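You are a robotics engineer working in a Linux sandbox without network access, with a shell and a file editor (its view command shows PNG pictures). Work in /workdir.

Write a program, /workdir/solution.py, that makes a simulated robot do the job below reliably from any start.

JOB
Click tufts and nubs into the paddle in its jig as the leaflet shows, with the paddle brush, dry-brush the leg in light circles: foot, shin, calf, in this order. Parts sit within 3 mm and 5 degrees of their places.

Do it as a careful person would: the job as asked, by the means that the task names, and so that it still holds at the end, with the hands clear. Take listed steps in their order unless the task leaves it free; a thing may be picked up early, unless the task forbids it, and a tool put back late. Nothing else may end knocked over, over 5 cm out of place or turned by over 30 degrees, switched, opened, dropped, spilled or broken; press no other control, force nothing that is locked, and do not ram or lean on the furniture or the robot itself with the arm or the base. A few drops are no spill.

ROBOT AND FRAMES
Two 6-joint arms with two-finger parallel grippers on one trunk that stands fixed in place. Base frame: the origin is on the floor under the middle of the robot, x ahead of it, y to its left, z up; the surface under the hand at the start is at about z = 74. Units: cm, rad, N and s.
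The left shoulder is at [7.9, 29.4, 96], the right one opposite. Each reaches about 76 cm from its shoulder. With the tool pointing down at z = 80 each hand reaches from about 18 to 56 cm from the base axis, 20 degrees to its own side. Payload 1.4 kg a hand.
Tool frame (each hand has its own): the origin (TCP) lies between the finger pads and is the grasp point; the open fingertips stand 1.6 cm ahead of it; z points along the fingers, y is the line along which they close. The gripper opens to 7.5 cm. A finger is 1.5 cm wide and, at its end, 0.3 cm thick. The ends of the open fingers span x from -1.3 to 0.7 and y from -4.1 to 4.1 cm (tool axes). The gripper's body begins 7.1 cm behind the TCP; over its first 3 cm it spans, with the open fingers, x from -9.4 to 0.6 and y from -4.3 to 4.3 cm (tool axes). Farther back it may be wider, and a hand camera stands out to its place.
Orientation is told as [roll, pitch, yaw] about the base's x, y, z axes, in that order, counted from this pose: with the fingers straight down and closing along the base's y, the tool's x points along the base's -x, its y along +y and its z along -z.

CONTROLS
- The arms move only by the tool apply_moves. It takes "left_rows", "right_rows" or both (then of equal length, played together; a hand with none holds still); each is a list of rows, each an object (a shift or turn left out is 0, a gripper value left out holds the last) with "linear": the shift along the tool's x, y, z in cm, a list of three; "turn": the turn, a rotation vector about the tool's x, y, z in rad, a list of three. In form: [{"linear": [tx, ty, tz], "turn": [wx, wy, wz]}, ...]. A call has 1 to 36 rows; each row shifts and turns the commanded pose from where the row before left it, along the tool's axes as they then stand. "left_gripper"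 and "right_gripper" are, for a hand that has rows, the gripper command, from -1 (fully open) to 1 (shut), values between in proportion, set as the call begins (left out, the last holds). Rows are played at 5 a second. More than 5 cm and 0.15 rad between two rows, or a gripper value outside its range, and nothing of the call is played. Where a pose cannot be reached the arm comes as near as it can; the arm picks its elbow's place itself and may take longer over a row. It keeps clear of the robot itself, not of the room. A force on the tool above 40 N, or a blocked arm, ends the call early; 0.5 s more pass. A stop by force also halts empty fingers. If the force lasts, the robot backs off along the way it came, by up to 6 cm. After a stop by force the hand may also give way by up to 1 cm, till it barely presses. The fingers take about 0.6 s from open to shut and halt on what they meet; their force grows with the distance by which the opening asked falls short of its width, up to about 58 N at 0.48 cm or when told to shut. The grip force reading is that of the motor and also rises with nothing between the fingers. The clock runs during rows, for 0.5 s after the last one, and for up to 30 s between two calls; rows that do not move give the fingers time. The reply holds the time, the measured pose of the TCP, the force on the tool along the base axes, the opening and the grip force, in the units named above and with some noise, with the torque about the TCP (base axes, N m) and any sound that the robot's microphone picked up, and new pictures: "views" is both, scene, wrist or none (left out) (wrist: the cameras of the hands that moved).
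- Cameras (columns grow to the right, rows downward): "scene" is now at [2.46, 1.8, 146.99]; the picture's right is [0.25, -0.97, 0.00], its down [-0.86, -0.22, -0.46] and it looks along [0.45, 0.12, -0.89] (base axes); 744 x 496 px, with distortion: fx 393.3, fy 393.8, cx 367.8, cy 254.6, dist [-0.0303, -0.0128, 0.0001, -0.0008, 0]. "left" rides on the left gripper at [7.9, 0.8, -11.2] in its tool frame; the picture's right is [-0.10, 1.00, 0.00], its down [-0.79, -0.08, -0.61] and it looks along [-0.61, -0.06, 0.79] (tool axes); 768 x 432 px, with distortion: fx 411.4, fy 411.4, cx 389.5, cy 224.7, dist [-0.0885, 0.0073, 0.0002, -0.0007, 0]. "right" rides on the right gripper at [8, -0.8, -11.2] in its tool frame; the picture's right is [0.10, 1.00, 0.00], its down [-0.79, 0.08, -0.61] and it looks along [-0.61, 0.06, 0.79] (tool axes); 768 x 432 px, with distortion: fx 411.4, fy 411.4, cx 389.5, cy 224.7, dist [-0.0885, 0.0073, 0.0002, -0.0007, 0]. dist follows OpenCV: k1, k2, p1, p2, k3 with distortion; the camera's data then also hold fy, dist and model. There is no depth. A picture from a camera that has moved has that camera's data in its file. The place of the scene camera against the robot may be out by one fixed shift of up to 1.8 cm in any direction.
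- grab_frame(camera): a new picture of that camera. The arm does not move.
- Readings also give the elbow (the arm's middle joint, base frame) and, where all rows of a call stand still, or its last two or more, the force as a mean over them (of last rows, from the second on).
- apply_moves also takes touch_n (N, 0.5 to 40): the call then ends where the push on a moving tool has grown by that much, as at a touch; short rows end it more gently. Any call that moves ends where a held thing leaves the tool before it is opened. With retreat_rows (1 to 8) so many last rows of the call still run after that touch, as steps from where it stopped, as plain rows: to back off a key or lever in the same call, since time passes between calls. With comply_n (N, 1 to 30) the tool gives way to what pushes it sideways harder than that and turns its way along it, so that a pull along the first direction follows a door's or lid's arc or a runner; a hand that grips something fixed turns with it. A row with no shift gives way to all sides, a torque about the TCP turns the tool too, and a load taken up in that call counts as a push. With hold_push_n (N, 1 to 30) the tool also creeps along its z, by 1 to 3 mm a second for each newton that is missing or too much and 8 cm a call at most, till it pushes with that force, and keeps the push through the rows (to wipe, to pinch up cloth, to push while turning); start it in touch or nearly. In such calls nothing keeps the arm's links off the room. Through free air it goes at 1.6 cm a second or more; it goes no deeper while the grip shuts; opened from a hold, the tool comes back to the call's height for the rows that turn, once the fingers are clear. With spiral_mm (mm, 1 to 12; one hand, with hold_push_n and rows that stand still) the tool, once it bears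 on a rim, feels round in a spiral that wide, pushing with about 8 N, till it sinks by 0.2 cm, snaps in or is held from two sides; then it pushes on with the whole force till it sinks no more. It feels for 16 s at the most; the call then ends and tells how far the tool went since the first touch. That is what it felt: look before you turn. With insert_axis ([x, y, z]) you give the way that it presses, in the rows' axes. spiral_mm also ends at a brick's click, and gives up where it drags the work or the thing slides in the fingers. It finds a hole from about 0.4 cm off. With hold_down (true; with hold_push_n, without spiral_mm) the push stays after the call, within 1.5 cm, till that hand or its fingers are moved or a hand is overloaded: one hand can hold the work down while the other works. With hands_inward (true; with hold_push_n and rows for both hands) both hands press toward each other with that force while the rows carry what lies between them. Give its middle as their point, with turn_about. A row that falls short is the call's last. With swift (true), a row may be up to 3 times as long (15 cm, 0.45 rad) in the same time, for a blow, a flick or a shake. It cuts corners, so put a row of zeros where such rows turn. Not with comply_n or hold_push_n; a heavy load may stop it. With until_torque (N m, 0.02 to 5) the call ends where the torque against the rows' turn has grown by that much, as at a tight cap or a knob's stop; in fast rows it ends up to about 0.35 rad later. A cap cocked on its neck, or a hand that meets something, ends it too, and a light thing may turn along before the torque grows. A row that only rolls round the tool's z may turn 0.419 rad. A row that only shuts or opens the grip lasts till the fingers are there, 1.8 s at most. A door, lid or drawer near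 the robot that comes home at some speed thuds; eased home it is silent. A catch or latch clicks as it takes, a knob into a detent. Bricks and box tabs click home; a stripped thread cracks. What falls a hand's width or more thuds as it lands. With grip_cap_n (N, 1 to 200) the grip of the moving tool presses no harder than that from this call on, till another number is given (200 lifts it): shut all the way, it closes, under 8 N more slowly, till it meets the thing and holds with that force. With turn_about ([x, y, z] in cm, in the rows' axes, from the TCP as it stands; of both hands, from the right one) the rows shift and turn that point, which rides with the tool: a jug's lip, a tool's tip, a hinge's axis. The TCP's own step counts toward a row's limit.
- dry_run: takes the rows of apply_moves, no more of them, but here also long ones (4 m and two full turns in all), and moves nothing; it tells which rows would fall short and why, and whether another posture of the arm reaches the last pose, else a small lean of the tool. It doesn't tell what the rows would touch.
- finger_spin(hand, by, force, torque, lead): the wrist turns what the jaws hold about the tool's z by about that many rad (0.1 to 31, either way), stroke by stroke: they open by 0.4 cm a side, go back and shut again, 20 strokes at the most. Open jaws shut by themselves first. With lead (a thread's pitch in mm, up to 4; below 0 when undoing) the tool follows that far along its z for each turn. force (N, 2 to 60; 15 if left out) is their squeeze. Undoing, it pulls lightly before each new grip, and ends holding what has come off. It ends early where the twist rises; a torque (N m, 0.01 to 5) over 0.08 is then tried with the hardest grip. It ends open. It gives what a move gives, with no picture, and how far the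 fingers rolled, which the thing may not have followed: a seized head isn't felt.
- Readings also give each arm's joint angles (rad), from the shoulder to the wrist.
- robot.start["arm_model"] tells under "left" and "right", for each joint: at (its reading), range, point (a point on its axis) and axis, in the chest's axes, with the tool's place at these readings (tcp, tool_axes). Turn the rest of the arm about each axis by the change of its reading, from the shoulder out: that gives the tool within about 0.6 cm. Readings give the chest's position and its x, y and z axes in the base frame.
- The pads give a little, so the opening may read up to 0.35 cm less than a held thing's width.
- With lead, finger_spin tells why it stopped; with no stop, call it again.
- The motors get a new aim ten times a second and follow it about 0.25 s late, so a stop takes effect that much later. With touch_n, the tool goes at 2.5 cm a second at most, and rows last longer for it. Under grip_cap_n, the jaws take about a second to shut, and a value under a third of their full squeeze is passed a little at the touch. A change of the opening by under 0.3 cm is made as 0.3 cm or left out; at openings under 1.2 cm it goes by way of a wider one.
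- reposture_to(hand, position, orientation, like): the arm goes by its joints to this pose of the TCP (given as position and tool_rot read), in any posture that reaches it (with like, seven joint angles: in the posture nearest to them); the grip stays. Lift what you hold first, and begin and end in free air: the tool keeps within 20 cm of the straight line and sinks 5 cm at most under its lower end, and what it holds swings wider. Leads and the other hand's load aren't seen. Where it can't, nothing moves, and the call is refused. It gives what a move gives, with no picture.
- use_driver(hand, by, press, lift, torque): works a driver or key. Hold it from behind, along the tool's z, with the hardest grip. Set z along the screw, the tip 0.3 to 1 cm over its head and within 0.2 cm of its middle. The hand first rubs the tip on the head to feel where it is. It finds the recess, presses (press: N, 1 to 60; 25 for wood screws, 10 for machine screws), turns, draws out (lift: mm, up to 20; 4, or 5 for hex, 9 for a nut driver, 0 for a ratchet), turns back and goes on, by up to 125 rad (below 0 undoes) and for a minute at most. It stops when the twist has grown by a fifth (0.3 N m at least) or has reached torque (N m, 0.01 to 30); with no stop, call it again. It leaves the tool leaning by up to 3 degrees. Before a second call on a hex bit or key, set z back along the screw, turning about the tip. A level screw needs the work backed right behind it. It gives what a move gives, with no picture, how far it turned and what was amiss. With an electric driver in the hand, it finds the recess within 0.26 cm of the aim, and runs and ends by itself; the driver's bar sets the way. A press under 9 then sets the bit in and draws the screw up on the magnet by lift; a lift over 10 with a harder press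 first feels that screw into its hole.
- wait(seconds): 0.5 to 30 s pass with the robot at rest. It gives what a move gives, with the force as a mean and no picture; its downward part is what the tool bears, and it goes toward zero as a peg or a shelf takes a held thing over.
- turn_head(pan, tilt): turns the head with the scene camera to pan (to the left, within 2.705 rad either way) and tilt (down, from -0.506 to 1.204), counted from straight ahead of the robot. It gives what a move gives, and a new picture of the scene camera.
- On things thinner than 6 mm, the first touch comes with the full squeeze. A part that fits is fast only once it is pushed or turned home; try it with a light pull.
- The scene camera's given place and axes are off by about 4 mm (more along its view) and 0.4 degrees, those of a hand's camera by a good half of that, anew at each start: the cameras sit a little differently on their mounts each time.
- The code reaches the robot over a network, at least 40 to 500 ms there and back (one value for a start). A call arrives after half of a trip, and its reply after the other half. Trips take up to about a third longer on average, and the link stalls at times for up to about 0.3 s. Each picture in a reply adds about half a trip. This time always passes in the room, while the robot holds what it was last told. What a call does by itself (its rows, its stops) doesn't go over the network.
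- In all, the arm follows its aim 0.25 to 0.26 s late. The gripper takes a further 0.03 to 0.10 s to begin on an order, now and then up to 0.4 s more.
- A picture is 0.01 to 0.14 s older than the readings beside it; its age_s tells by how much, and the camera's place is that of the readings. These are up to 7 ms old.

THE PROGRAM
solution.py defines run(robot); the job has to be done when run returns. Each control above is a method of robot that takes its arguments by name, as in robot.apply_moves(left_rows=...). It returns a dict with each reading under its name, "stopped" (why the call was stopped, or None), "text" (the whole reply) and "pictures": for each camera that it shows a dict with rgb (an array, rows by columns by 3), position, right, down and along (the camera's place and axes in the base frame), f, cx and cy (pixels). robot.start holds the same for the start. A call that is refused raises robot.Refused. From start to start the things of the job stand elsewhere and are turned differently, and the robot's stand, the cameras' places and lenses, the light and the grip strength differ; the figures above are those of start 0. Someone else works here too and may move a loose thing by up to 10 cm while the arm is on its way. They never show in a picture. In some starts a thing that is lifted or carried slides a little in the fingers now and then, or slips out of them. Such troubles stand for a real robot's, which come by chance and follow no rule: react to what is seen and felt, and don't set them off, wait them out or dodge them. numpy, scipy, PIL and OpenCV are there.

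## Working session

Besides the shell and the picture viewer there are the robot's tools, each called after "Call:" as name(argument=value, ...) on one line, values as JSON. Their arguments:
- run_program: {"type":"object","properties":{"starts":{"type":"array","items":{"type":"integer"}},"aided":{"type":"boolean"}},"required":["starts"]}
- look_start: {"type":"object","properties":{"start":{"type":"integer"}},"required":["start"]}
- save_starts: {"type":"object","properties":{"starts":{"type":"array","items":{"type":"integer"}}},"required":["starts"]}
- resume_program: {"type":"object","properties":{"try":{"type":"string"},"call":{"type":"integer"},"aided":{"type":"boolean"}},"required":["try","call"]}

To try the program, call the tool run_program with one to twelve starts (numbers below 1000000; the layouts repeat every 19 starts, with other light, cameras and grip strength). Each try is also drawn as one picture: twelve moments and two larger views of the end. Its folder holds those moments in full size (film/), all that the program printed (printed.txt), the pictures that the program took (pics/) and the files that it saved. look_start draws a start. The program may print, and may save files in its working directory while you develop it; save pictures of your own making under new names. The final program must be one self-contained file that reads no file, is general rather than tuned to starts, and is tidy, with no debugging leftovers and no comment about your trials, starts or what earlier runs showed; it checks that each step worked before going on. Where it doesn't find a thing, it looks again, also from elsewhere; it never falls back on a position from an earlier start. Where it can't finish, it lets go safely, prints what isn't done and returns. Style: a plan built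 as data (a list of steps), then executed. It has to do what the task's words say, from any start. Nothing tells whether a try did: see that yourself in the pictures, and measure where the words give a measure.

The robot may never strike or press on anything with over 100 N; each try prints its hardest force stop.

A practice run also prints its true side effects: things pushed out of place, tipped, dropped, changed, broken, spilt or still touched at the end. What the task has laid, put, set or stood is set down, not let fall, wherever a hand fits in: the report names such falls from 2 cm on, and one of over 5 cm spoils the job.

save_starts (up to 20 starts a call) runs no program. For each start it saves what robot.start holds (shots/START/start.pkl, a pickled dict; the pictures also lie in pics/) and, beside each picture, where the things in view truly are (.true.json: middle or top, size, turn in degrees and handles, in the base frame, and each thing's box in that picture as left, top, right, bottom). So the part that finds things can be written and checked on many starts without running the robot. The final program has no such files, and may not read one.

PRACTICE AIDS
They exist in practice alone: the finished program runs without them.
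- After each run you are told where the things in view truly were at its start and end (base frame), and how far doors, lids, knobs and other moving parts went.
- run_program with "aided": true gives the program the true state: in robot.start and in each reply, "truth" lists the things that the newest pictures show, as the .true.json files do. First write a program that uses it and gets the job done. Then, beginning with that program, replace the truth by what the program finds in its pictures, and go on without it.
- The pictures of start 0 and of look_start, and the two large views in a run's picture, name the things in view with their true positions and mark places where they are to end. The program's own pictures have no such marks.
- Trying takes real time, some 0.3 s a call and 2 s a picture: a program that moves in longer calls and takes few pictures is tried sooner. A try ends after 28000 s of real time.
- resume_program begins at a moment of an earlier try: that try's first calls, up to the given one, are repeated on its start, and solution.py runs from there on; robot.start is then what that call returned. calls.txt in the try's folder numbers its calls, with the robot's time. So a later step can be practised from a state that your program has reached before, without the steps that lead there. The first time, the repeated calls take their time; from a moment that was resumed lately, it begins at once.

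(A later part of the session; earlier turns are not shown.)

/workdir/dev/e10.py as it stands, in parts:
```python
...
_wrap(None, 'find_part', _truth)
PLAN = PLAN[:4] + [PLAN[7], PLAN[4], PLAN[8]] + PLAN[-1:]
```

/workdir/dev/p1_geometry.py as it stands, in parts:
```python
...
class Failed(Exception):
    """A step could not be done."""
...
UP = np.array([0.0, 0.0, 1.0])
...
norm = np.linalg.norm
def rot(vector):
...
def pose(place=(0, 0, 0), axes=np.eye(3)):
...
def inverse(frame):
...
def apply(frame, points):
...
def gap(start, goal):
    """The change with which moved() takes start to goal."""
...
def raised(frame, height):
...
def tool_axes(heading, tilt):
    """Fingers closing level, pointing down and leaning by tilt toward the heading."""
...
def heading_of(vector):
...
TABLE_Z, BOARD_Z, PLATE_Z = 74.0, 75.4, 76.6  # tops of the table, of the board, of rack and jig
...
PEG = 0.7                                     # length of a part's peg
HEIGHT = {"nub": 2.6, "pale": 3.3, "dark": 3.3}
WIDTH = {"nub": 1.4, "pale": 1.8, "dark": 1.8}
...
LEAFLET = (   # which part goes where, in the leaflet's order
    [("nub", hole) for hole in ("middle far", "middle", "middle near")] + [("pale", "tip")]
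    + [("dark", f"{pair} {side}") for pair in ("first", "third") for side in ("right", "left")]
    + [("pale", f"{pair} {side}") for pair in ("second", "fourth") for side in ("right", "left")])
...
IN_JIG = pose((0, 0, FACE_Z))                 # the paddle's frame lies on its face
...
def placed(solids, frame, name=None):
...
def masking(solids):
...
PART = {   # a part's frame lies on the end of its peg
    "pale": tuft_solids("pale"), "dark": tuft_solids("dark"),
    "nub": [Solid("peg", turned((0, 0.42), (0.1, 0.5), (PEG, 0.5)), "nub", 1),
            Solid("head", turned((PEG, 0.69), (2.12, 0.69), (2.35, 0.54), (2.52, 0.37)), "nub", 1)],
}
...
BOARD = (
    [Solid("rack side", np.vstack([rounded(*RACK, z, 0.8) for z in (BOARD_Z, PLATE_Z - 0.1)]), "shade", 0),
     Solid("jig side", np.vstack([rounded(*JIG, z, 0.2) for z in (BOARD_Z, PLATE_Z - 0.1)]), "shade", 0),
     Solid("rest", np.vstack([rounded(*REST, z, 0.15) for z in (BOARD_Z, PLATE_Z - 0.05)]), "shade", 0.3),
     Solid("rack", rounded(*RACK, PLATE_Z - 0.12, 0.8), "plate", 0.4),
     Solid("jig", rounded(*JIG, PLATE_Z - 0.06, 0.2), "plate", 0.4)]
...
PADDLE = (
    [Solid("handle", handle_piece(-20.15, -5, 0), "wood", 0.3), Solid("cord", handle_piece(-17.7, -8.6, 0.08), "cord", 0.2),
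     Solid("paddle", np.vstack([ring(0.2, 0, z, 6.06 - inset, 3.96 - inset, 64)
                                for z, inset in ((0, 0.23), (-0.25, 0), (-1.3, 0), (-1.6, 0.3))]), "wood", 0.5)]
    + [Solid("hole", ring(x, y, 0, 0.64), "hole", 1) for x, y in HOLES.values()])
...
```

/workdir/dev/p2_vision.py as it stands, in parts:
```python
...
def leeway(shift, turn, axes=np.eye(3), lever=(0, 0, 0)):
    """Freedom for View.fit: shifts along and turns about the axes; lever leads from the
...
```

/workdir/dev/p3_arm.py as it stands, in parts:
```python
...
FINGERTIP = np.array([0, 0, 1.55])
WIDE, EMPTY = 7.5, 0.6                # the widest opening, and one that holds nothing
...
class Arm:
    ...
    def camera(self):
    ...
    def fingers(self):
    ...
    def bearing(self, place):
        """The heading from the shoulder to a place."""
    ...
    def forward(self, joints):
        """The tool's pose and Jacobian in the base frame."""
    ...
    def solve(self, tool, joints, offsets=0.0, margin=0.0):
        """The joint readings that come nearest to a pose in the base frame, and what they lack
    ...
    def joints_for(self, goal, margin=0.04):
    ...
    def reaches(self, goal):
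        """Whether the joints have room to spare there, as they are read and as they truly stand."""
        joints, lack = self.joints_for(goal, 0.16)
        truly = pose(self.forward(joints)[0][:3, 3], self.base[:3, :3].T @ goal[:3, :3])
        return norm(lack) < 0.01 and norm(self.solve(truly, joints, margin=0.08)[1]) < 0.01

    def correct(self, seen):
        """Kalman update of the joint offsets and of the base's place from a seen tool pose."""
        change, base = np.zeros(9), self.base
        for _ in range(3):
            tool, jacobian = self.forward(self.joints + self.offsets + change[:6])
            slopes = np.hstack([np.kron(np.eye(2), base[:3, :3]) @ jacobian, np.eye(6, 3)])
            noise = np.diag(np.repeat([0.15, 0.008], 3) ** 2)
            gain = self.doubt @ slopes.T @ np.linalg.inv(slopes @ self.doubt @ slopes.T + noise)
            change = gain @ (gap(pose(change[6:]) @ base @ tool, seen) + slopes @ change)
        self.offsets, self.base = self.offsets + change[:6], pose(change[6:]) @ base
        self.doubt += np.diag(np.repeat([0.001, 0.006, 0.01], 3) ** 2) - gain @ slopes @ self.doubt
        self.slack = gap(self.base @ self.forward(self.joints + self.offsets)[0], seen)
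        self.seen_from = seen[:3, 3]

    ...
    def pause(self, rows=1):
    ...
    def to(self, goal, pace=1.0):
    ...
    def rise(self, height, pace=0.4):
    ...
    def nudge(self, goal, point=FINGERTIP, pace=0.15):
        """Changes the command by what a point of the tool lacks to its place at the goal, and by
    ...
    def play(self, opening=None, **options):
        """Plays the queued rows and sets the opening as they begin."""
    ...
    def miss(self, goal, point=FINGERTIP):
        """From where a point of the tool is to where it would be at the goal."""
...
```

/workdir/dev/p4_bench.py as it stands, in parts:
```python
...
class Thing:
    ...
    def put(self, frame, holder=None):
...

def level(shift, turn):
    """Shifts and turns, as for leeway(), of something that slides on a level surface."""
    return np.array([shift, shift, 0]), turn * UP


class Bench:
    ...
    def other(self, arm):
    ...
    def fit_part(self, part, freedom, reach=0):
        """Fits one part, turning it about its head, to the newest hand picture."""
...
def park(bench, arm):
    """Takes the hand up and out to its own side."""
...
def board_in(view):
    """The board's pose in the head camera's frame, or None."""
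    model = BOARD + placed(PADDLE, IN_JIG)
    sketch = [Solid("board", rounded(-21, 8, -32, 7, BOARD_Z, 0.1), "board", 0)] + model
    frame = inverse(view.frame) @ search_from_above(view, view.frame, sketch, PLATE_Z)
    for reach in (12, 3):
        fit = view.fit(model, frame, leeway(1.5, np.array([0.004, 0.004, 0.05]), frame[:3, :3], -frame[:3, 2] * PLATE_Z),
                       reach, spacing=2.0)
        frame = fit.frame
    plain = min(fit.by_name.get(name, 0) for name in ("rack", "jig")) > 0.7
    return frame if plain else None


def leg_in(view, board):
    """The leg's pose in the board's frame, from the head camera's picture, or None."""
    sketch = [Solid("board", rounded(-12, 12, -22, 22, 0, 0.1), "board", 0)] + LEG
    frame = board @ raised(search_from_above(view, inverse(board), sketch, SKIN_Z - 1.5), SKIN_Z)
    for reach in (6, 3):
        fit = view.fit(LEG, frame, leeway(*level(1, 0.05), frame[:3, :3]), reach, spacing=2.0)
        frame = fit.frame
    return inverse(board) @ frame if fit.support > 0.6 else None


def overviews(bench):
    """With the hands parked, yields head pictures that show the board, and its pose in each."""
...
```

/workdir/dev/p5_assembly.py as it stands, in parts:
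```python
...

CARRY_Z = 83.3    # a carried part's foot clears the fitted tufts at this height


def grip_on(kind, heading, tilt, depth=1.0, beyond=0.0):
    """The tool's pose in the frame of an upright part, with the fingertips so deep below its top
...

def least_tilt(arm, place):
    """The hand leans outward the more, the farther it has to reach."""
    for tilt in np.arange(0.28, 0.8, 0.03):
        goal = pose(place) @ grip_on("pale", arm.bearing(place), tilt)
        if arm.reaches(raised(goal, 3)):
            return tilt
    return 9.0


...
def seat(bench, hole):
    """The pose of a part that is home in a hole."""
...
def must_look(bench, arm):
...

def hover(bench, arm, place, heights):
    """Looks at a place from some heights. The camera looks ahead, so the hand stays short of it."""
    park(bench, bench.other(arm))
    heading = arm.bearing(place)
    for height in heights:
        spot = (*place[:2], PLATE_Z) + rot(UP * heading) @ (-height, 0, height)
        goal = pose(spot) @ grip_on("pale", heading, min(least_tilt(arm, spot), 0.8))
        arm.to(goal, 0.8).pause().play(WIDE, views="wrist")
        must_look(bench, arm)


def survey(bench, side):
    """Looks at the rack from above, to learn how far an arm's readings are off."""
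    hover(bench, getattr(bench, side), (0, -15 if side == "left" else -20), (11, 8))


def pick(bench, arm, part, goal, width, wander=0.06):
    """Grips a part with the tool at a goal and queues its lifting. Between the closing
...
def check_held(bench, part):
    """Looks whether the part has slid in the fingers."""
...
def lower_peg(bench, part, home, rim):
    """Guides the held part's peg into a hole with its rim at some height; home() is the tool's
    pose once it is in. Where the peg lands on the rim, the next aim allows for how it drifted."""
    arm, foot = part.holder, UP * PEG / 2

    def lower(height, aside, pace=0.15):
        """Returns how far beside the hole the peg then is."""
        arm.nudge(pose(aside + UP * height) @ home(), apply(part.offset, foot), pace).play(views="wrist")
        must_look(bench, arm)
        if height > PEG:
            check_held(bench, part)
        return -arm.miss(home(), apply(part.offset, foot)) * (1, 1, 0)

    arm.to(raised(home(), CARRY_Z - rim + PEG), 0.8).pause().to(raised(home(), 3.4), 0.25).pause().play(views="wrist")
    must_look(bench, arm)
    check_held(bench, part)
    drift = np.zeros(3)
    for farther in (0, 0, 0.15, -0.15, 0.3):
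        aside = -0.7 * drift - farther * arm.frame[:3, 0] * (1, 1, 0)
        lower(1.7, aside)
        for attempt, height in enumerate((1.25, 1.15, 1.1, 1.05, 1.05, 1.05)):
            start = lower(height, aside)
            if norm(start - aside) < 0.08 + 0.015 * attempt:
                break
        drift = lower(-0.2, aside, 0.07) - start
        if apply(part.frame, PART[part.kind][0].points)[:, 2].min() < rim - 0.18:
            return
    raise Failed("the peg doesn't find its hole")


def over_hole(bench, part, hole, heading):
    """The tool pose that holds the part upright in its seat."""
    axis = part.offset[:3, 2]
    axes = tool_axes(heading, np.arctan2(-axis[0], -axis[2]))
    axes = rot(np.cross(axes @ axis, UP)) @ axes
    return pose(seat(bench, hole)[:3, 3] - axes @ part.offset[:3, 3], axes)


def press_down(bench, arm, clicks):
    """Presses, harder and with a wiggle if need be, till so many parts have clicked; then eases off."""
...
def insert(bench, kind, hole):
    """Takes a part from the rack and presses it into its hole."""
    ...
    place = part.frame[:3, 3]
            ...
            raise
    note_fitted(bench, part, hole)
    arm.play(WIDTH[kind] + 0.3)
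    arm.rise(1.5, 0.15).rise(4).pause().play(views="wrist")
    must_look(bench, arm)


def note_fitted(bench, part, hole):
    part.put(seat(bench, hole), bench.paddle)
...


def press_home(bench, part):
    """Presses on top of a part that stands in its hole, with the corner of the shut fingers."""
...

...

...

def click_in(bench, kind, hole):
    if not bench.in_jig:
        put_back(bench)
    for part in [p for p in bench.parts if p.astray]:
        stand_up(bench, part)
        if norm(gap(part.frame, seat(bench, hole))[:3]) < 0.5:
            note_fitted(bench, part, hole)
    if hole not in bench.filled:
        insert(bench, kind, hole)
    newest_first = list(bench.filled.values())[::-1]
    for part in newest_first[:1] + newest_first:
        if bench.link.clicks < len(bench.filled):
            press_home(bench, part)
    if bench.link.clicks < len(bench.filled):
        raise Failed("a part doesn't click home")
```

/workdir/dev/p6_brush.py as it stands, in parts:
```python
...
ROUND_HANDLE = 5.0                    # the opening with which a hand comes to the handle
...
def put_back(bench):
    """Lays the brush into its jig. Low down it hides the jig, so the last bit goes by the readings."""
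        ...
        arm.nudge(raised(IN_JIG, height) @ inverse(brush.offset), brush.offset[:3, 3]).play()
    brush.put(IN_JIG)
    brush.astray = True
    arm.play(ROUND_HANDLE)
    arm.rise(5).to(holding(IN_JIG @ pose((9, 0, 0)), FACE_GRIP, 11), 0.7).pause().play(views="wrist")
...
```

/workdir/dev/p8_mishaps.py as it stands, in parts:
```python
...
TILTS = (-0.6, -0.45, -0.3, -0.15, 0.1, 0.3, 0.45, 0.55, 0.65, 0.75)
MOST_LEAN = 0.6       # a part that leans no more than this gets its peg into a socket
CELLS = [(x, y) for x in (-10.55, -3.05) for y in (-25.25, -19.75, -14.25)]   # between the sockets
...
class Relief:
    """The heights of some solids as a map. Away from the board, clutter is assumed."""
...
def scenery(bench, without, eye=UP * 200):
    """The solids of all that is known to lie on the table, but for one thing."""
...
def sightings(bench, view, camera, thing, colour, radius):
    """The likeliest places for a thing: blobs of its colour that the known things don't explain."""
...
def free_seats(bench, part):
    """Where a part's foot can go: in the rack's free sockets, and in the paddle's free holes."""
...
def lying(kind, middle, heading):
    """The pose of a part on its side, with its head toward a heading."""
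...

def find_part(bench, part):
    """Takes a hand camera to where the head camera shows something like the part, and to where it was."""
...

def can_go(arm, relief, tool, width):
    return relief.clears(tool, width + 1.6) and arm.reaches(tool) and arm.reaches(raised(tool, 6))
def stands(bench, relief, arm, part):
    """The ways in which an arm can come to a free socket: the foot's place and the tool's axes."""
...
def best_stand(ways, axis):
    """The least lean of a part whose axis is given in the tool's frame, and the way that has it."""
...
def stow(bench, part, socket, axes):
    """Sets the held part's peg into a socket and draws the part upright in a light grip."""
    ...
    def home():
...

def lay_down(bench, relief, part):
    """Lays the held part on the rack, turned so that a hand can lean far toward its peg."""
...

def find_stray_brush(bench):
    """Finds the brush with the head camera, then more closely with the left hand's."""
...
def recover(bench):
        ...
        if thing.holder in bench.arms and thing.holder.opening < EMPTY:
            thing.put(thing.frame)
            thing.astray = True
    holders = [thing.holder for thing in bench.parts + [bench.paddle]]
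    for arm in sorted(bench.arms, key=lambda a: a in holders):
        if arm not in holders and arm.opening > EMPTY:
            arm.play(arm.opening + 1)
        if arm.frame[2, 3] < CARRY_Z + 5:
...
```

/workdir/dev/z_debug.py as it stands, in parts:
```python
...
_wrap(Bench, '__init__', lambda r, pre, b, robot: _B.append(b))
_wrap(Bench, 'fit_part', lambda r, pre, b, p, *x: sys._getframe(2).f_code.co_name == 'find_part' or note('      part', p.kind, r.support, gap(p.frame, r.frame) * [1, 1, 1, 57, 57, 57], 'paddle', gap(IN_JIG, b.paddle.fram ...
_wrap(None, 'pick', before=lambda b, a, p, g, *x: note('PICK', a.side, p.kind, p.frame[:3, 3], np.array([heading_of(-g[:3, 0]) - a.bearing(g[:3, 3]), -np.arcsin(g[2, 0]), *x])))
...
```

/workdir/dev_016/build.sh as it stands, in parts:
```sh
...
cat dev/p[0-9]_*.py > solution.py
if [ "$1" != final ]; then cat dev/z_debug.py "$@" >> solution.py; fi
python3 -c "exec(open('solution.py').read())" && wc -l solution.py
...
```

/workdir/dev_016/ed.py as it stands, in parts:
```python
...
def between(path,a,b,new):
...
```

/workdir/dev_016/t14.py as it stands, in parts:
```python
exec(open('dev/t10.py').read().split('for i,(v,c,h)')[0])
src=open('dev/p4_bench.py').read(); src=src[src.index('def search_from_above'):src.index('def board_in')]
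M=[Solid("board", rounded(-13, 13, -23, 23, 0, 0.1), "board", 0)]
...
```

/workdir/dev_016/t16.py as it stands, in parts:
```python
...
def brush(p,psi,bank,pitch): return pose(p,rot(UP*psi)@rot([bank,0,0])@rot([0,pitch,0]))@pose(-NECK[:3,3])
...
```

View /workdir/v/a.png

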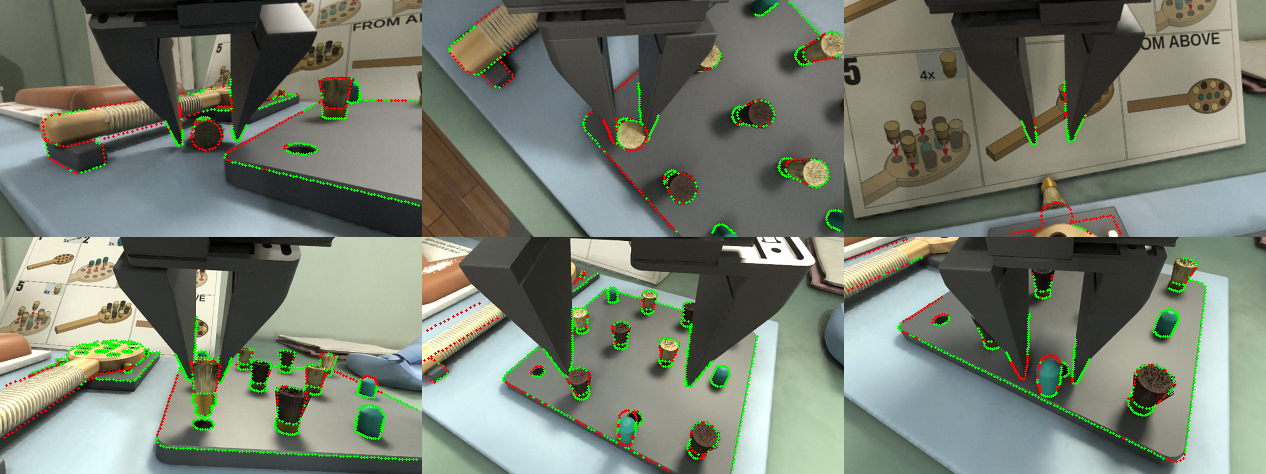

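```bash
cd /workdir; python3 - <<'E'
import sys; sys.path.insert(0,'dev'); from ed import *
between('p3_arm.py','''        """Whether the joints have room''','    def correct(','''        """Whether the joints have room to spare there, as they are read and as they truly stand,
        and the wrist keeps clear of the trunk."""
        joints, lack = self.joints_for(goal, 0.16)
        truly = pose(self.forward(joints)[0][:3, 3], self.base[:3, :3].T @ goal[:3, :3])
        ahead, aside, _ = apply(truly, (0, 0, -24))
        return (norm(lack) < 0.01 and np.hypot(ahead, max(0, abs(aside) - 8)) > 19
                and norm(self.solve(truly, joints, margin=0.08)[1]) < 0.01)

''')
between('p4_bench.py','''    for reach in (12, 3):
        fit = view.fit(model''','def leg_in','''    freedom = leeway(1.5, np.array([0.004, 0.004, 0.05]), frame[:3, :3], -frame[:3, 2] * PLATE_Z)
    for reach in (12, 3):
        fit = view.fit(model, frame, freedom, reach, spacing=2.0)
        frame = fit.frame
    return frame if min(fit.support, fit.by_name.get("rack", 0)) > 0.6 else None


''')
sub('p4_bench.py','model = BOARD + placed(PADDLE, IN_JIG)','model = BOARD + masking(placed(PADDLE, IN_JIG))')
sub('p5_assembly.py','''def least_tilt(arm, place):''','''def least_tilt(arm, place, aside=0.0):''')
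sub('p5_assembly.py','''grip_on("pale", arm.bearing(place), tilt)''','''grip_on("pale", arm.bearing(place) + aside, tilt)''')
between('p5_assembly.py','def hover(','def survey(','''def hover(bench, arm, place, heights, aside=0.0):
    """Looks at a place from some heights. The camera looks ahead, so the hand stays short of it."""
    park(bench, bench.other(arm))
    heading = arm.bearing(place) + aside
    for height in heights:
        spot = (*place[:2], PLATE_Z) + rot(UP * heading) @ (-height, 0, height)
        goal = pose(spot) @ grip_on("pale", heading, min(least_tilt(arm, spot, aside), 0.8))
        arm.to(goal, 0.8).pause().play(WIDE, views="wrist")
        must_look(bench, arm)


''')
between('p5_assembly.py','''    """Guides the held part's peg''','def over_hole(','''    """Guides the held part's peg into a hole with its rim at some height; home() is the tool's
    pose once it is in. Where the peg lands on the rim, the next aim allows for how it drifted.
    Where it lands too soon, the part has slid along the camera's line of sight."""
    arm, foot = part.holder, UP * PEG / 2

    def lower(height, aside, pace=0.15):
        """Returns how far beside the hole the peg then is."""
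        arm.nudge(pose(aside + UP * height) @ home(), apply(part.offset, foot), pace).play(views="wrist")
        must_look(bench, arm)
        if height > PEG:
            check_held(bench, part)
        return -arm.miss(home(), apply(part.offset, foot)) * (1, 1, 0)

    arm.to(raised(home(), CARRY_Z - rim + PEG), 0.8).pause().to(raised(home(), 3.4), 0.25).pause().play(views="wrist")
    must_look(bench, arm)
    check_held(bench, part)
    drift = np.zeros(3)
    for farther in (0, 0, 0.15, -0.15, 0.3):
        aside = -0.7 * drift - farther * arm.frame[:3, 0] * (1, 1, 0)
        lower(1.7, aside)
        for attempt, height in enumerate((1.25, 1.15, 1.1, 1.05, 1.05, 1.05)):
            start = lower(height, aside)
            if norm(start - aside) < 0.08 + 0.015 * attempt or arm.push > TOUCH:
                break
        if arm.push < TOUCH:
            drift = lower(-0.2, aside, 0.07) - start
        above = apply(part.frame, PART[part.kind][0].points)[:, 2].min() - rim
        if above < -0.18:
            return
        if above > 0.2 and arm.push > TOUCH:
            sight = part.frame[:3, 3] - arm.camera[:3, 3]
            part.put(pose(sight * (0.1 - min(above, 0.5)) / sight[2]) @ part.frame, arm)
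    raise Failed("the peg doesn't find its hole")


''')
sub('p5_assembly.py','''fitted tufts at this height
''','''fitted tufts at this height
TOUCH = 10        # a push that the joints' friction doesn't explain
''')
between('p5_assembly.py','''    note_fitted(bench, part, hole)
    arm.play(WIDTH[kind] + 0.3)''','def note_fitted','''    note_fitted(bench, part, hole)
    arm.play(WIDTH[kind] + 0.3)
    arm.rise(1.5, 0.15).rise(4).play()


''')
between('p5_assembly.py','def press_home(','def click_in(','''def press_home(bench, hole):
    """Presses on top of a part that stands in its hole, with the corner of the shut fingers."""
    part, corner = bench.filled[hole], FINGERTIP + (0.55, 0, 0)
    place = part.frame[:3, 3]
    arm = min(bench.arms, key=lambda a: least_tilt(a, place))
    axes = tool_axes(arm.bearing(place), least_tilt(arm, place))

    def goal(height):
        return pose(apply(part.frame, UP * (HEIGHT[part.kind] + height)) - axes @ corner, axes)

    hover(bench, arm, place, [6])
    if bench.fit_part(part, (0.1, 0.02), 3).support < 0.4:
        del bench.filled[hole]
        part.lose()
        raise Failed(f"no part stands in the {hole} hole")
    arm.to(goal(2), 0.4).pause().play(0, views="wrist")
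    for height in (0.8, 0.5, -0.3):
        must_look(bench, arm)
        arm.nudge(goal(height), corner, 0.1).play(views="wrist")
    press_down(bench, arm, bench.link.clicks + 1)
    arm.rise(4).play()


''')
between('p5_assembly.py','def click_in(',None,'''def click_in(bench, kind, hole):
    """Clicks a part into a hole, and any that has come out of an earlier one."""
    if not bench.in_jig:
        put_back(bench)
    for kind, hole in LEAFLET[:LEAFLET.index((kind, hole)) + 1]:
        for part in [p for p in bench.parts if p.astray and hole not in bench.filled]:
            stand_up(bench, part)
            if part.kind == kind and norm(gap(part.frame, seat(bench, hole))[:3]) < 0.5:
                note_fitted(bench, part, hole)
        if hole not in bench.filled:
            insert(bench, kind, hole)
    newest_first = list(bench.filled)[::-1]
    for hole in newest_first[:1] + newest_first:
        if bench.link.clicks < len(bench.filled):
            press_home(bench, hole)
    if bench.link.clicks < len(bench.filled):
        raise Failed("a part doesn't click home")
''')
sub('p4_bench.py','''

def level(shift, turn):''','''
    def lose(self):
        self.put(self.frame)
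        self.astray = True


def level(shift, turn):''')
sub('p6_brush.py','''    brush.put(IN_JIG)
    brush.astray = True
    arm.play(ROUND_HANDLE)''','''    brush.put(IN_JIG)
    brush.lose()
    arm.play(ROUND_HANDLE)''')
between('p8_mishaps.py','def find_part(','def can_go(','''def guesses_for(bench, part):
    """Fits of a stray part to the newest hand picture: on its side, on its peg, or in a seat."""
    fits = []
    for place in sightings(bench, bench.view, bench.viewer.camera, part, part.kind, 0.9)[:2]:
        for guess in [lying(part.kind, place, turn * np.pi / 8) for turn in range(16)] + [pose(place - 0.8 * UP)]:
            part.put(guess)
            fits.append(bench.fit_part(part, (np.array([0.4, 0.4, 0.03]), np.array([0.03, 0.03, 0.2])), 27))
        for free in [free for free in free_seats(bench, part) if norm(free - place) < 5]:
            part.put(pose(free))
            fits.append(bench.fit_part(part, level(0.05, 0)))
    return [fit for fit in fits if fit.support > 0.5]


def seated(bench, part, frame):
    return frame[2, 2] > 0.95 and any(norm(frame[:3, 3] - free) < 0.3 for free in free_seats(bench, part))


def find_part(bench, part):
    """Takes a hand camera to where the head camera shows something like the part, and to where
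    it was. A second look from the side tells between the poses that fit the first."""
    view, board = next(overviews(bench))
    last = part.frame
    hints = [hint for hint in sightings(bench, view, inverse(board), part, part.kind, 0.9)
             if apply(inverse(bench.leg), hint)[1] < -20]
    for hint in hints[:1] + [last[:3, 3]] + hints[1:3]:
        arm = min(bench.arms, key=lambda a: norm(hint - apply(a.base, a.pivots[0])))
        toward = np.clip(hint[:2], (-15, -28), (0, 0))
        part.put(pose(hint))
        hover(bench, arm, toward, [5])
        fits, options = guesses_for(bench, part), []
        hover(bench, arm, toward, [5], 0.7 if arm is bench.right else -0.7)
        for fit in fits:
            part.put(fit.frame)
            second = bench.fit_part(part, level(0.05, 0.03), 3)
            options.append((fit.support + second.support + 0.2 * seated(bench, part, fit.frame), second.frame))
        merit, frame = max(options, key=lambda option: option[0], default=(0, None))
        if merit > 1.2:
            return part.put(frame)
    part.put(last)
    raise Failed("the part is not to be seen")


def stray_grip(kind, frame, quarter, tilt):
    """The tool's pose on a part at some pose, and the width between the fingers. They close across
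    the part, or on one that lies, from end to end if they are turned by an odd number of quarters."""
    axes, lies = tool_axes(heading_of(frame[:3, 2]) + quarter * np.pi / 2, tilt), abs(frame[2, 2]) < 0.7
    along, width = (HEIGHT[kind] / 2, HEIGHT[kind]) if lies and quarter % 2 else (HEIGHT[kind] - 1, WIDTH[kind])
    below = lies * (WIDTH[kind] / 2 - 0.25 - max(0.6 * np.sin(tilt), -0.8 * np.sin(tilt)))
    return pose(apply(frame, UP * along) - UP * below - axes @ FINGERTIP, axes), width


''')
between('p8_mishaps.py','def lay_down(','def find_stray_brush(','''def lay_down(bench, relief, part, takers):
    """Lays the held part on the rack, turned so that one of some arms can lean far toward its peg."""
    arm, kind = part.holder, part.kind
    for tilt, turn, cell in product(TILTS[:4], sorted(np.arange(-3, 3.1, 0.25), key=abs), CELLS):
        frame, *nearly = (lying(kind, (*cell, PLATE_Z + WIDTH[kind] / 2), heading_of(part.frame[:3, 2]) + turn + off)
                          for off in (0, -0.15, 0.15))
        axes = rot(UP * turn) @ arm.frame[:3, :3]
        tool = pose(apply(frame, UP * 1.6) - axes @ apply(part.offset, UP * 1.6), axes)
        if can_go(arm, relief, raised(tool, 0.3), arm.opening) and any(
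                all(can_go(taker, relief, *stray_grip(kind, near, 0, tilt)) for near in nearly) for taker in takers):
            break
    else:
        raise Failed("there is no place for the part")
    arm.to(raised(tool, 6), 0.6).pause().to(raised(tool, 2.5), 0.3).pause().play(views="wrist")
    for height in (1, 0):
        must_look(bench, arm)
        arm.nudge(raised(tool, height)).play(views="wrist")
    part.put(frame)
    arm.play(arm.opening + 1.2)
    arm.rise(2, 0.15).rise(5).play()


def stand_up(bench, part):
    """Gets a stray part to stand in a socket. A hand takes it leaning one way and sets it in
    leaning the other; where there is no room for that, it first lays the part down elsewhere."""
    for _ in range(6):
        if not part.holder:
            find_part(bench, part)
            if seated(bench, part, part.frame):
                part.astray = False
                return
        relief = Relief(scenery(bench, part))
        ways = {arm: stands(bench, relief, arm, part) for arm in bench.arms}
        if not part.holder:
            options = []
            for arm, quarter, tilt in product(bench.arms, range(4), TILTS):
                tool, width = stray_grip(part.kind, part.frame, quarter, tilt)
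                if can_go(arm, relief, tool, width):
                    lean = best_stand(ways[arm], part.frame[:3, 2] @ tool[:3, :3])[0]
                    options.append(((lean if lean < MOST_LEAN else width) + 0.1 * abs(tilt - 0.2), arm, tool, width))
            if not options:
                raise Failed("no hand gets at the part")
            _, arm, tool, width = min(options, key=lambda option: option[0])
            park(bench, bench.other(arm))
            arm.to(raised(tool, 8), 0.7).pause().play(views="wrist")
            must_look(bench, arm)
            pick(bench, arm, part, tool, width, 0.2)
        lean, way = best_stand(ways[part.holder], part.offset[:3, 2])
        if lean < MOST_LEAN + 0.15:
            stow(bench, part, *way)
        else:
            lay_down(bench, relief, part, [arm for arm in bench.arms if ways[arm]])
    raise Failed("the part doesn't stand in a socket")


''')
sub('p8_mishaps.py','''            thing.put(thing.frame)
            thing.astray = True
''','''            thing.lose()
''')
sub('p8_mishaps.py','''        if arm not in holders and arm.opening > EMPTY:
''','''        if arm not in holders:
''')
sub('z_debug.py',"sys._getframe(2).f_code.co_name == 'find_part'","sys._getframe(2).f_code.co_name in ('find_part', 'guesses_for')")
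sub('e10.py',"PLAN = PLAN[:4] + [PLAN[7], PLAN[4], PLAN[8]] + PLAN[-1:]","PLAN = PLAN[:4] + [PLAN[4], PLAN[8], PLAN[7]] + PLAN[-1:]\nLEAFLET = [LEAFLET[i] for i in (0, 4, 3, 1, 2, 5, 6, 7, 8, 9, 10, 11)]")
E
dev/build.sh dev/r0.py dev/e8.py dev/e10.py
```

```text
1726 solution.py
```

Call:
run_program(starts=[3,16,10,7,14], aided=true)

```text
start 3: the program ran to its end; ended at 341 s after 150 calls; force stops 0; side effects: none; picture: runs/019_start3/film.png
truly, at the start (base frame, cm): massage nub middle [32.0, -7.2, 77.2], turned -90.0 degrees; massage nub middle [39.5, -12.7, 77.2], turned -90.0 degrees; massage nub middle [47.0, 3.8, 77.2], turned -90.0 degrees; pale bristle tuft middle [32.0, 3.8, 77.5], turned -90.0 degrees; dark bristle tuft middle [39.5, -1.7, 77.5], turned -90.0 degrees; pale bristle tuft middle [47.0, -12.7, 77.5], turned -90.0 degrees; dark bristle tuft middle [32.0, -12.7, 77.5], turned -90.0 degrees; pale bristle tuft middle [39.5, -7.2, 77.5], turned -90.0 degrees; dark bristle tuft middle [47.0, -7.2, 77.5], turned -90.0 degrees; pale bristle tuft middle [47.0, -1.7, 77.5], turned -90.0 degrees; dark bristle tuft middle [32.0, -1.7, 77.5], turned -90.0 degrees; pale bristle tuft middle [39.5, 3.8, 77.5], turned -90.0 degrees; paddle brush middle [39.3, 15.3, 77.4], turned -90.0 degrees; practice leg middle [39.5, 44.3, 77.3], turned -90.0 degrees; purple face cloth middle [30.3, -36.5, 76.8], its own corners [[32.5, -25.3, 74.3], [36.1, -37.0, 74.5], [26.8, -48.0, 74.3], [36.6, -34.8, 78.6]], 21% lying open; brush work board middle [39.5, 23.8, 75.7], turned -90.0 degrees
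truly, at the end (base frame, cm): massage nub middle [48.5, 15.3, 78.8], turned -126.0 degrees; massage nub middle [39.5, -12.7, 77.2], turned -90.0 degrees; massage nub middle [47.0, 3.8, 77.2], turned -90.0 degrees; pale bristle tuft middle [32.0, 3.8, 77.5], turned -90.0 degrees; dark bristle tuft middle [39.5, -1.7, 77.5], turned -90.0 degrees; pale bristle tuft middle [47.0, -12.7, 77.5], turned -90.0 degrees; dark bristle tuft middle [32.1, -12.7, 77.5], turned -90.0 degrees; pale bristle tuft middle [39.5, -7.2, 77.5], turned -90.0 degrees; dark bristle tuft middle [47.0, -7.2, 77.5], turned -90.0 degrees; pale bristle tuft middle [47.0, -1.7, 77.5], turned -90.0 degrees; dark bristle tuft middle [31.7, -2.0, 77.4], turned -57.0 degrees; pale bristle tuft middle [39.5, 3.8, 77.5], turned -90.0 degrees; paddle brush middle [39.3, 15.3, 77.4], turned -90.0 degrees; practice leg middle [39.5, 44.3, 77.3], turned -90.0 degrees; purple face cloth middle [30.3, -36.5, 76.8], its own corners [[32.5, -25.3, 74.3], [36.1, -37.0, 74.5], [26.8, -48.0, 74.3], [36.6, -34.8, 78.6]], 21% lying open; rose soap pack middle [27.5, -59.5, 75.4], turned -87.0 degrees
Mishap while trying to click a nub part into the middle far hole: test drop.
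Mishap while trying to click a nub part into the middle far hole: there is no place for the part.
Mishap while trying to click a nub part into the middle far hole: the part is not where it was.
Mishap while trying to click a dark part into the first right hole: test drop.
Mishap while trying to click a dark part into the first right hole: the part is not to be seen.
Mishap while trying to click a dark part into the first right hole: the part is not to be seen.
Mishap while trying to click a dark part into the first right hole: the part is not to be seen.
Not done: click a dark part into the first right hole; click a pale part into the tip hole; take the hands away.

start 16: the program ran to its end; ended at 117 s after 40 calls; force stops 0; side effects: none; picture: runs/019_start16/film.png
truly, at the start (base frame, cm): massage nub middle [42.0, -2.2, 77.2], turned -90.0 degrees; massage nub middle [49.5, -7.7, 77.2], turned -90.0 degrees; massage nub middle [57.0, 8.8, 77.2], turned -90.0 degrees; pale bristle tuft middle [42.0, 8.8, 77.5], turned -90.0 degrees; dark bristle tuft middle [49.5, 3.3, 77.5], turned -90.0 degrees; pale bristle tuft middle [57.0, -7.7, 77.5], turned -90.0 degrees; dark bristle tuft middle [42.0, -7.7, 77.5], turned -90.0 degrees; pale bristle tuft middle [49.5, -2.2, 77.5], turned -90.0 degrees; dark bristle tuft middle [57.0, -2.2, 77.5], turned -90.0 degrees; pale bristle tuft middle [57.0, 3.3, 77.5], turned -90.0 degrees; dark bristle tuft middle [42.0, 3.3, 77.5], turned -90.0 degrees; pale bristle tuft middle [49.5, 8.8, 77.5], turned -90.0 degrees; paddle brush middle [49.3, 20.3, 77.4], turned -90.0 degrees; practice leg middle [49.5, 49.3, 77.3], turned -90.0 degrees; purple face cloth middle [40.2, -31.6, 76.8],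 its own corners [[42.5, -20.3, 74.3], [46.1, -32.0, 74.5], [36.8, -43.0, 74.3], [46.6, -29.8, 78.6]], 21% lying open; brush work board middle [49.5, 28.8, 75.7], turned -90.0 degrees
truly, at the end (base frame, cm): massage nub middle [46.0, 1.2, 77.3], turned 5.0 degrees; massage nub middle [49.5, -7.7, 77.2], turned -90.0 degrees; massage nub middle [58.2, 10.3, 77.9], turned -90.0 degrees; pale bristle tuft middle [42.0, 8.8, 77.5], turned -90.0 degrees; dark bristle tuft middle [49.5, 3.3, 77.5], turned -90.0 degrees; pale bristle tuft middle [57.0, -7.7, 77.5], turned -90.0 degrees; dark bristle tuft middle [42.0, -7.7, 77.5], turned -90.0 degrees; pale bristle tuft middle [49.5, -2.2, 77.5], turned -90.0 degrees; dark bristle tuft middle [57.0, -2.2, 77.5], turned -90.0 degrees; pale bristle tuft middle [57.0, 3.3, 77.5], turned -90.0 degrees; dark bristle tuft middle [42.0, 3.3, 77.5], turned -90.0 degrees; pale bristle tuft middle [49.5, 8.8, 77.5], turned -90.0 degrees; paddle brush middle [49.3, 20.3, 77.4], turned -90.0 degrees; practice leg middle [49.5, 49.3, 77.3], turned -90.0 degrees; rose soap pack middle [37.5, -54.5, 75.4], turned -87.0 degrees; purple face cloth middle [40.2, -31.6, 76.8], its own corners [[42.5, -20.3, 74.3], [46.1, -32.0, 74.5], [36.8, -43.0, 74.3], [46.6, -29.8, 78.6]], 21% lying open
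Mishap while trying to click a nub part into the middle far hole: test drop.
Mishap while trying to click a nub part into the middle far hole: there is no place for the part.
Mishap while trying to click a nub part into the middle far hole: there is no place for the part.
Mishap while trying to click a nub part into the middle far hole: there is no place for the part.
Not done: click a nub part into the middle far hole; click a dark part into the first right hole; click a pale part into the tip hole; take the hands away.

start 10: the program ran to its end; ended at 654 s after 264 calls; force stops 1, the hardest at 42 N; side effects: none; picture: runs/019_start10/film.png
truly, at the start (base frame, cm): massage nub middle [42.0, -17.2, 77.2], turned -90.0 degrees; massage nub middle [49.5, -22.7, 77.2], turned -90.0 degrees; massage nub middle [57.0, -6.2, 77.2], turned -90.0 degrees; pale bristle tuft middle [42.0, -6.2, 77.5], turned -90.0 degrees; dark bristle tuft middle [49.5, -11.7, 77.5], turned -90.0 degrees; pale bristle tuft middle [57.0, -22.7, 77.5], turned -90.0 degrees; dark bristle tuft middle [42.0, -22.7, 77.5], turned -90.0 degrees; pale bristle tuft middle [49.5, -17.2, 77.5], turned -90.0 degrees; dark bristle tuft middle [57.0, -17.2, 77.5], turned -90.0 degrees; pale bristle tuft middle [57.0, -11.7, 77.5], turned -90.0 degrees; dark bristle tuft middle [42.0, -11.7, 77.5], turned -90.0 degrees; pale bristle tuft middle [49.5, -6.2, 77.5], turned -90.0 degrees; paddle brush middle [49.3, 5.3, 77.4], turned -90.0 degrees; practice leg middle [49.5, 34.3, 77.3], turned -90.0 degrees; purple face cloth middle [40.3, -46.5, 76.8], its own corners [[42.5, -35.3, 74.3], [46.1, -47.0, 74.5], [36.8, -57.9, 74.3], [46.6, -44.8, 78.6]], 21% lying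 open; brush work board middle [49.5, 13.8, 75.7], turned -90.0 degrees
truly, at the end (base frame, cm): massage nub middle [59.1, 5.3, 78.8], turned 69.0 degrees; massage nub middle [49.5, -22.7, 77.2], turned -90.0 degrees; massage nub middle [57.0, -6.2, 77.2], turned -90.0 degrees; pale bristle tuft middle [61.8, 5.4, 79.1], turned -83.0 degrees; dark bristle tuft middle [42.0, -17.3, 77.5], turned 178.0 degrees; pale bristle tuft middle [57.0, -22.7, 77.5], turned -90.0 degrees; dark bristle tuft middle [42.0, -22.7, 77.5], turned -90.0 degrees; pale bristle tuft middle [49.6, -17.2, 77.5], turned -152.0 degrees; dark bristle tuft middle [60.4, 3.5, 79.1], turned -66.0 degrees; pale bristle tuft middle [57.0, -11.7, 77.5], turned -90.0 degrees; dark bristle tuft middle [42.1, -11.7, 77.5], turned -87.0 degrees; pale bristle tuft middle [49.5, -6.2, 77.5], turned -90.0 degrees; paddle brush middle [49.8, 5.2, 77.4], turned -89.0 degrees; practice leg middle [49.5, 34.3, 77.3], turned -90.0 degrees; purple face cloth middle [40.3, -46.5, 76.8], its own corners [[42.5, -35.3, 74.3], [46.1, -47.0, 74.5], [36.8, -57.9, 74.3], [46.6, -44.8, 78.6]], 21% lying open; rose soap pack middle [37.5, -69.5, 75.4], turned -87.0 degrees
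Mishap while trying to click a nub part into the middle far hole: test drop.
Mishap while trying to click a nub part into the middle far hole: stopped in row 3 (right hand): the force on the tool passed its limit at 42 N (the readings are from after the stop).
Mishap while trying to click a nub part into the middle far hole: the fingers missed the part.
Mishap while trying to click a dark part into the first right hole: test drop.
Mishap while trying to click a pale part into the tip hole: test drop.
Done.

start 7: the program ran to its end; ended at 395 s after 174 calls; force stops 2, the hardest at 49 N; side effects: none; picture: runs/019_start7/film.png
truly, at the start (base frame, cm): massage nub middle [37.0, -2.2, 77.2], turned -90.0 degrees; massage nub middle [44.5, -7.7, 77.2], turned -90.0 degrees; massage nub middle [52.0, 8.8, 77.2], turned -90.0 degrees; pale bristle tuft middle [37.0, 8.8, 77.5], turned -90.0 degrees; dark bristle tuft middle [44.5, 3.3, 77.5], turned -90.0 degrees; pale bristle tuft middle [52.0, -7.7, 77.5], turned -90.0 degrees; dark bristle tuft middle [37.0, -7.7, 77.5], turned -90.0 degrees; pale bristle tuft middle [44.5, -2.2, 77.5], turned -90.0 degrees; dark bristle tuft middle [52.0, -2.2, 77.5], turned -90.0 degrees; pale bristle tuft middle [52.0, 3.3, 77.5], turned -90.0 degrees; dark bristle tuft middle [37.0, 3.3, 77.5], turned -90.0 degrees; pale bristle tuft middle [44.5, 8.8, 77.5], turned -90.0 degrees; paddle brush middle [44.3, 20.3, 77.4], turned -90.0 degrees; practice leg middle [44.5, 49.3, 77.3], turned -90.0 degrees; purple face cloth middle [35.3, -31.5, 76.8], its own corners [[37.5, -20.3, 74.3], [41.1, -32.0, 74.5], [31.8, -43.0, 74.3], [41.6, -29.8, 78.6]], 21% lying open; rose soap pack middle [32.5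, -54.5, 75.4], turned -87.0 degrees
truly, at the end (base frame, cm): massage nub middle [54.0, 20.3, 78.8], turned 54.0 degrees; massage nub middle [44.5, -7.7, 77.2], turned -90.0 degrees; massage nub middle [52.0, 8.8, 77.2], turned -90.0 degrees; pale bristle tuft middle [56.7, 20.5, 79.1], turned -18.0 degrees; dark bristle tuft middle [44.5, 3.3, 77.5], turned -90.0 degrees; pale bristle tuft middle [52.0, -7.7, 77.5], turned -90.0 degrees; dark bristle tuft middle [37.0, -7.7, 77.5], turned -90.0 degrees; pale bristle tuft middle [44.5, -2.2, 77.5], turned -90.0 degrees; dark bristle tuft middle [52.0, -2.2, 77.5], turned -90.0 degrees; pale bristle tuft middle [52.0, 3.3, 77.5], turned -90.0 degrees; dark bristle tuft middle [55.4, 18.6, 79.1], turned -32.0 degrees; pale bristle tuft middle [44.5, 8.8, 77.5], turned -90.0 degrees; paddle brush middle [44.8, 19.9, 77.4], turned -87.0 degrees; practice leg middle [44.5, 49.3, 77.3], turned -90.0 degrees; rose soap pack middle [32.5, -54.5, 75.4], turned -87.0 degrees; purple face cloth middle [35.3, -31.5, 76.8], its own corners [[37.5, -20.3, 74.3], [41.1, -32.0, 74.5], [31.8, -43.0, 74.3], [41.6, -29.8, 78.6]], 21% lying open
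Mishap while trying to click a nub part into the middle far hole: test drop.
Mishap while trying to click a dark part into the first right hole: test drop.
Mishap while trying to click a pale part into the tip hole: test drop.
Mishap while trying to click a pale part into the tip hole: stopped in row 3 (left hand): the force on the tool passed its limit at 49 N (the readings are from after the stop).
Mishap while trying to click a pale part into the tip hole: stopped in row 3 (left hand): the force on the tool passed its limit at 40 N (the readings are from after the stop).
Done.

start 14: the program ran to its end; ended at 497 s after 191 calls; force stops 0; side effects: none; picture: runs/019_start14/film.png
truly, at the start (base frame, cm): massage nub middle [32.0, -2.2, 77.2], turned -90.0 degrees; massage nub middle [39.5, -7.7, 77.2], turned -90.0 degrees; massage nub middle [47.0, 8.8, 77.2], turned -90.0 degrees; pale bristle tuft middle [32.0, 8.8, 77.5], turned -90.0 degrees; dark bristle tuft middle [39.5, 3.3, 77.5], turned -90.0 degrees; pale bristle tuft middle [47.0, -7.7, 77.5], turned -90.0 degrees; dark bristle tuft middle [32.0, -7.7, 77.5], turned -90.0 degrees; pale bristle tuft middle [39.5, -2.2, 77.5], turned -90.0 degrees; dark bristle tuft middle [47.0, -2.2, 77.5], turned -90.0 degrees; pale bristle tuft middle [47.0, 3.3, 77.5], turned -90.0 degrees; dark bristle tuft middle [32.0, 3.3, 77.5], turned -90.0 degrees; pale bristle tuft middle [39.5, 8.8, 77.5], turned -90.0 degrees; paddle brush middle [39.3, 20.3, 77.4], turned -90.0 degrees; practice leg middle [39.5, 49.3, 77.3], turned -90.0 degrees; brush work board middle [39.5, 28.8, 75.7], turned -90.0 degrees; purple face cloth middle [30.3, -31.5, 76.8], its own corners [[32.5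, -20.3, 74.3], [36.1, -32.0, 74.5], [26.8, -43.0, 74.3], [36.6, -29.8, 78.6]], 21% lying open
truly, at the end (base frame, cm): massage nub middle [48.6, 20.3, 78.8], turned -132.0 degrees; massage nub middle [39.5, -7.7, 77.2], turned -90.0 degrees; massage nub middle [47.0, 8.8, 77.2], turned -90.0 degrees; pale bristle tuft middle [26.5, 8.2, 76.2], turned 55.0 degrees; dark bristle tuft middle [39.5, 3.3, 77.5], turned -90.0 degrees; pale bristle tuft middle [47.0, -7.7, 77.5], turned -90.0 degrees; dark bristle tuft middle [32.0, -7.7, 77.5], turned -90.0 degrees; pale bristle tuft middle [39.5, -2.2, 77.5], turned -90.0 degrees; dark bristle tuft middle [47.0, -2.2, 77.5], turned -90.0 degrees; pale bristle tuft middle [47.0, 3.3, 77.5], turned -90.0 degrees; dark bristle tuft middle [50.0, 18.5, 79.1], turned 46.0 degrees; pale bristle tuft middle [39.5, 8.8, 77.5], turned -90.0 degrees; paddle brush middle [39.4, 20.3, 77.4], turned -90.0 degrees; practice leg middle [39.5, 49.3, 77.3], turned -90.0 degrees; rose soap pack middle [27.5, -54.5, 75.4], turned -87.0 degrees; purple face cloth middle [30.3, -31.5, 76.8], its own corners [[32.5, -20.3, 74.3], [36.1, -32.0, 74.5], [26.8, -43.0, 74.3], [36.6, -29.8, 78.6]], 21% lying open
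Mishap while trying to click a nub part into the middle far hole: test drop.
Mishap while trying to click a dark part into the first right hole: test drop.
Mishap while trying to click a dark part into the first right hole: stopped in row 9 (left hand): the held thing left the tool.
Mishap while trying to click a pale part into the tip hole: test drop.
Mishap while trying to click a pale part into the tip hole: the fingers missed the part.
Mishap while trying to click a pale part into the tip hole: the fingers missed the part.
Mishap while trying to click a pale part into the tip hole: the fingers missed the part.
Not done: click a pale part into the tip hole; take the hands away.
```

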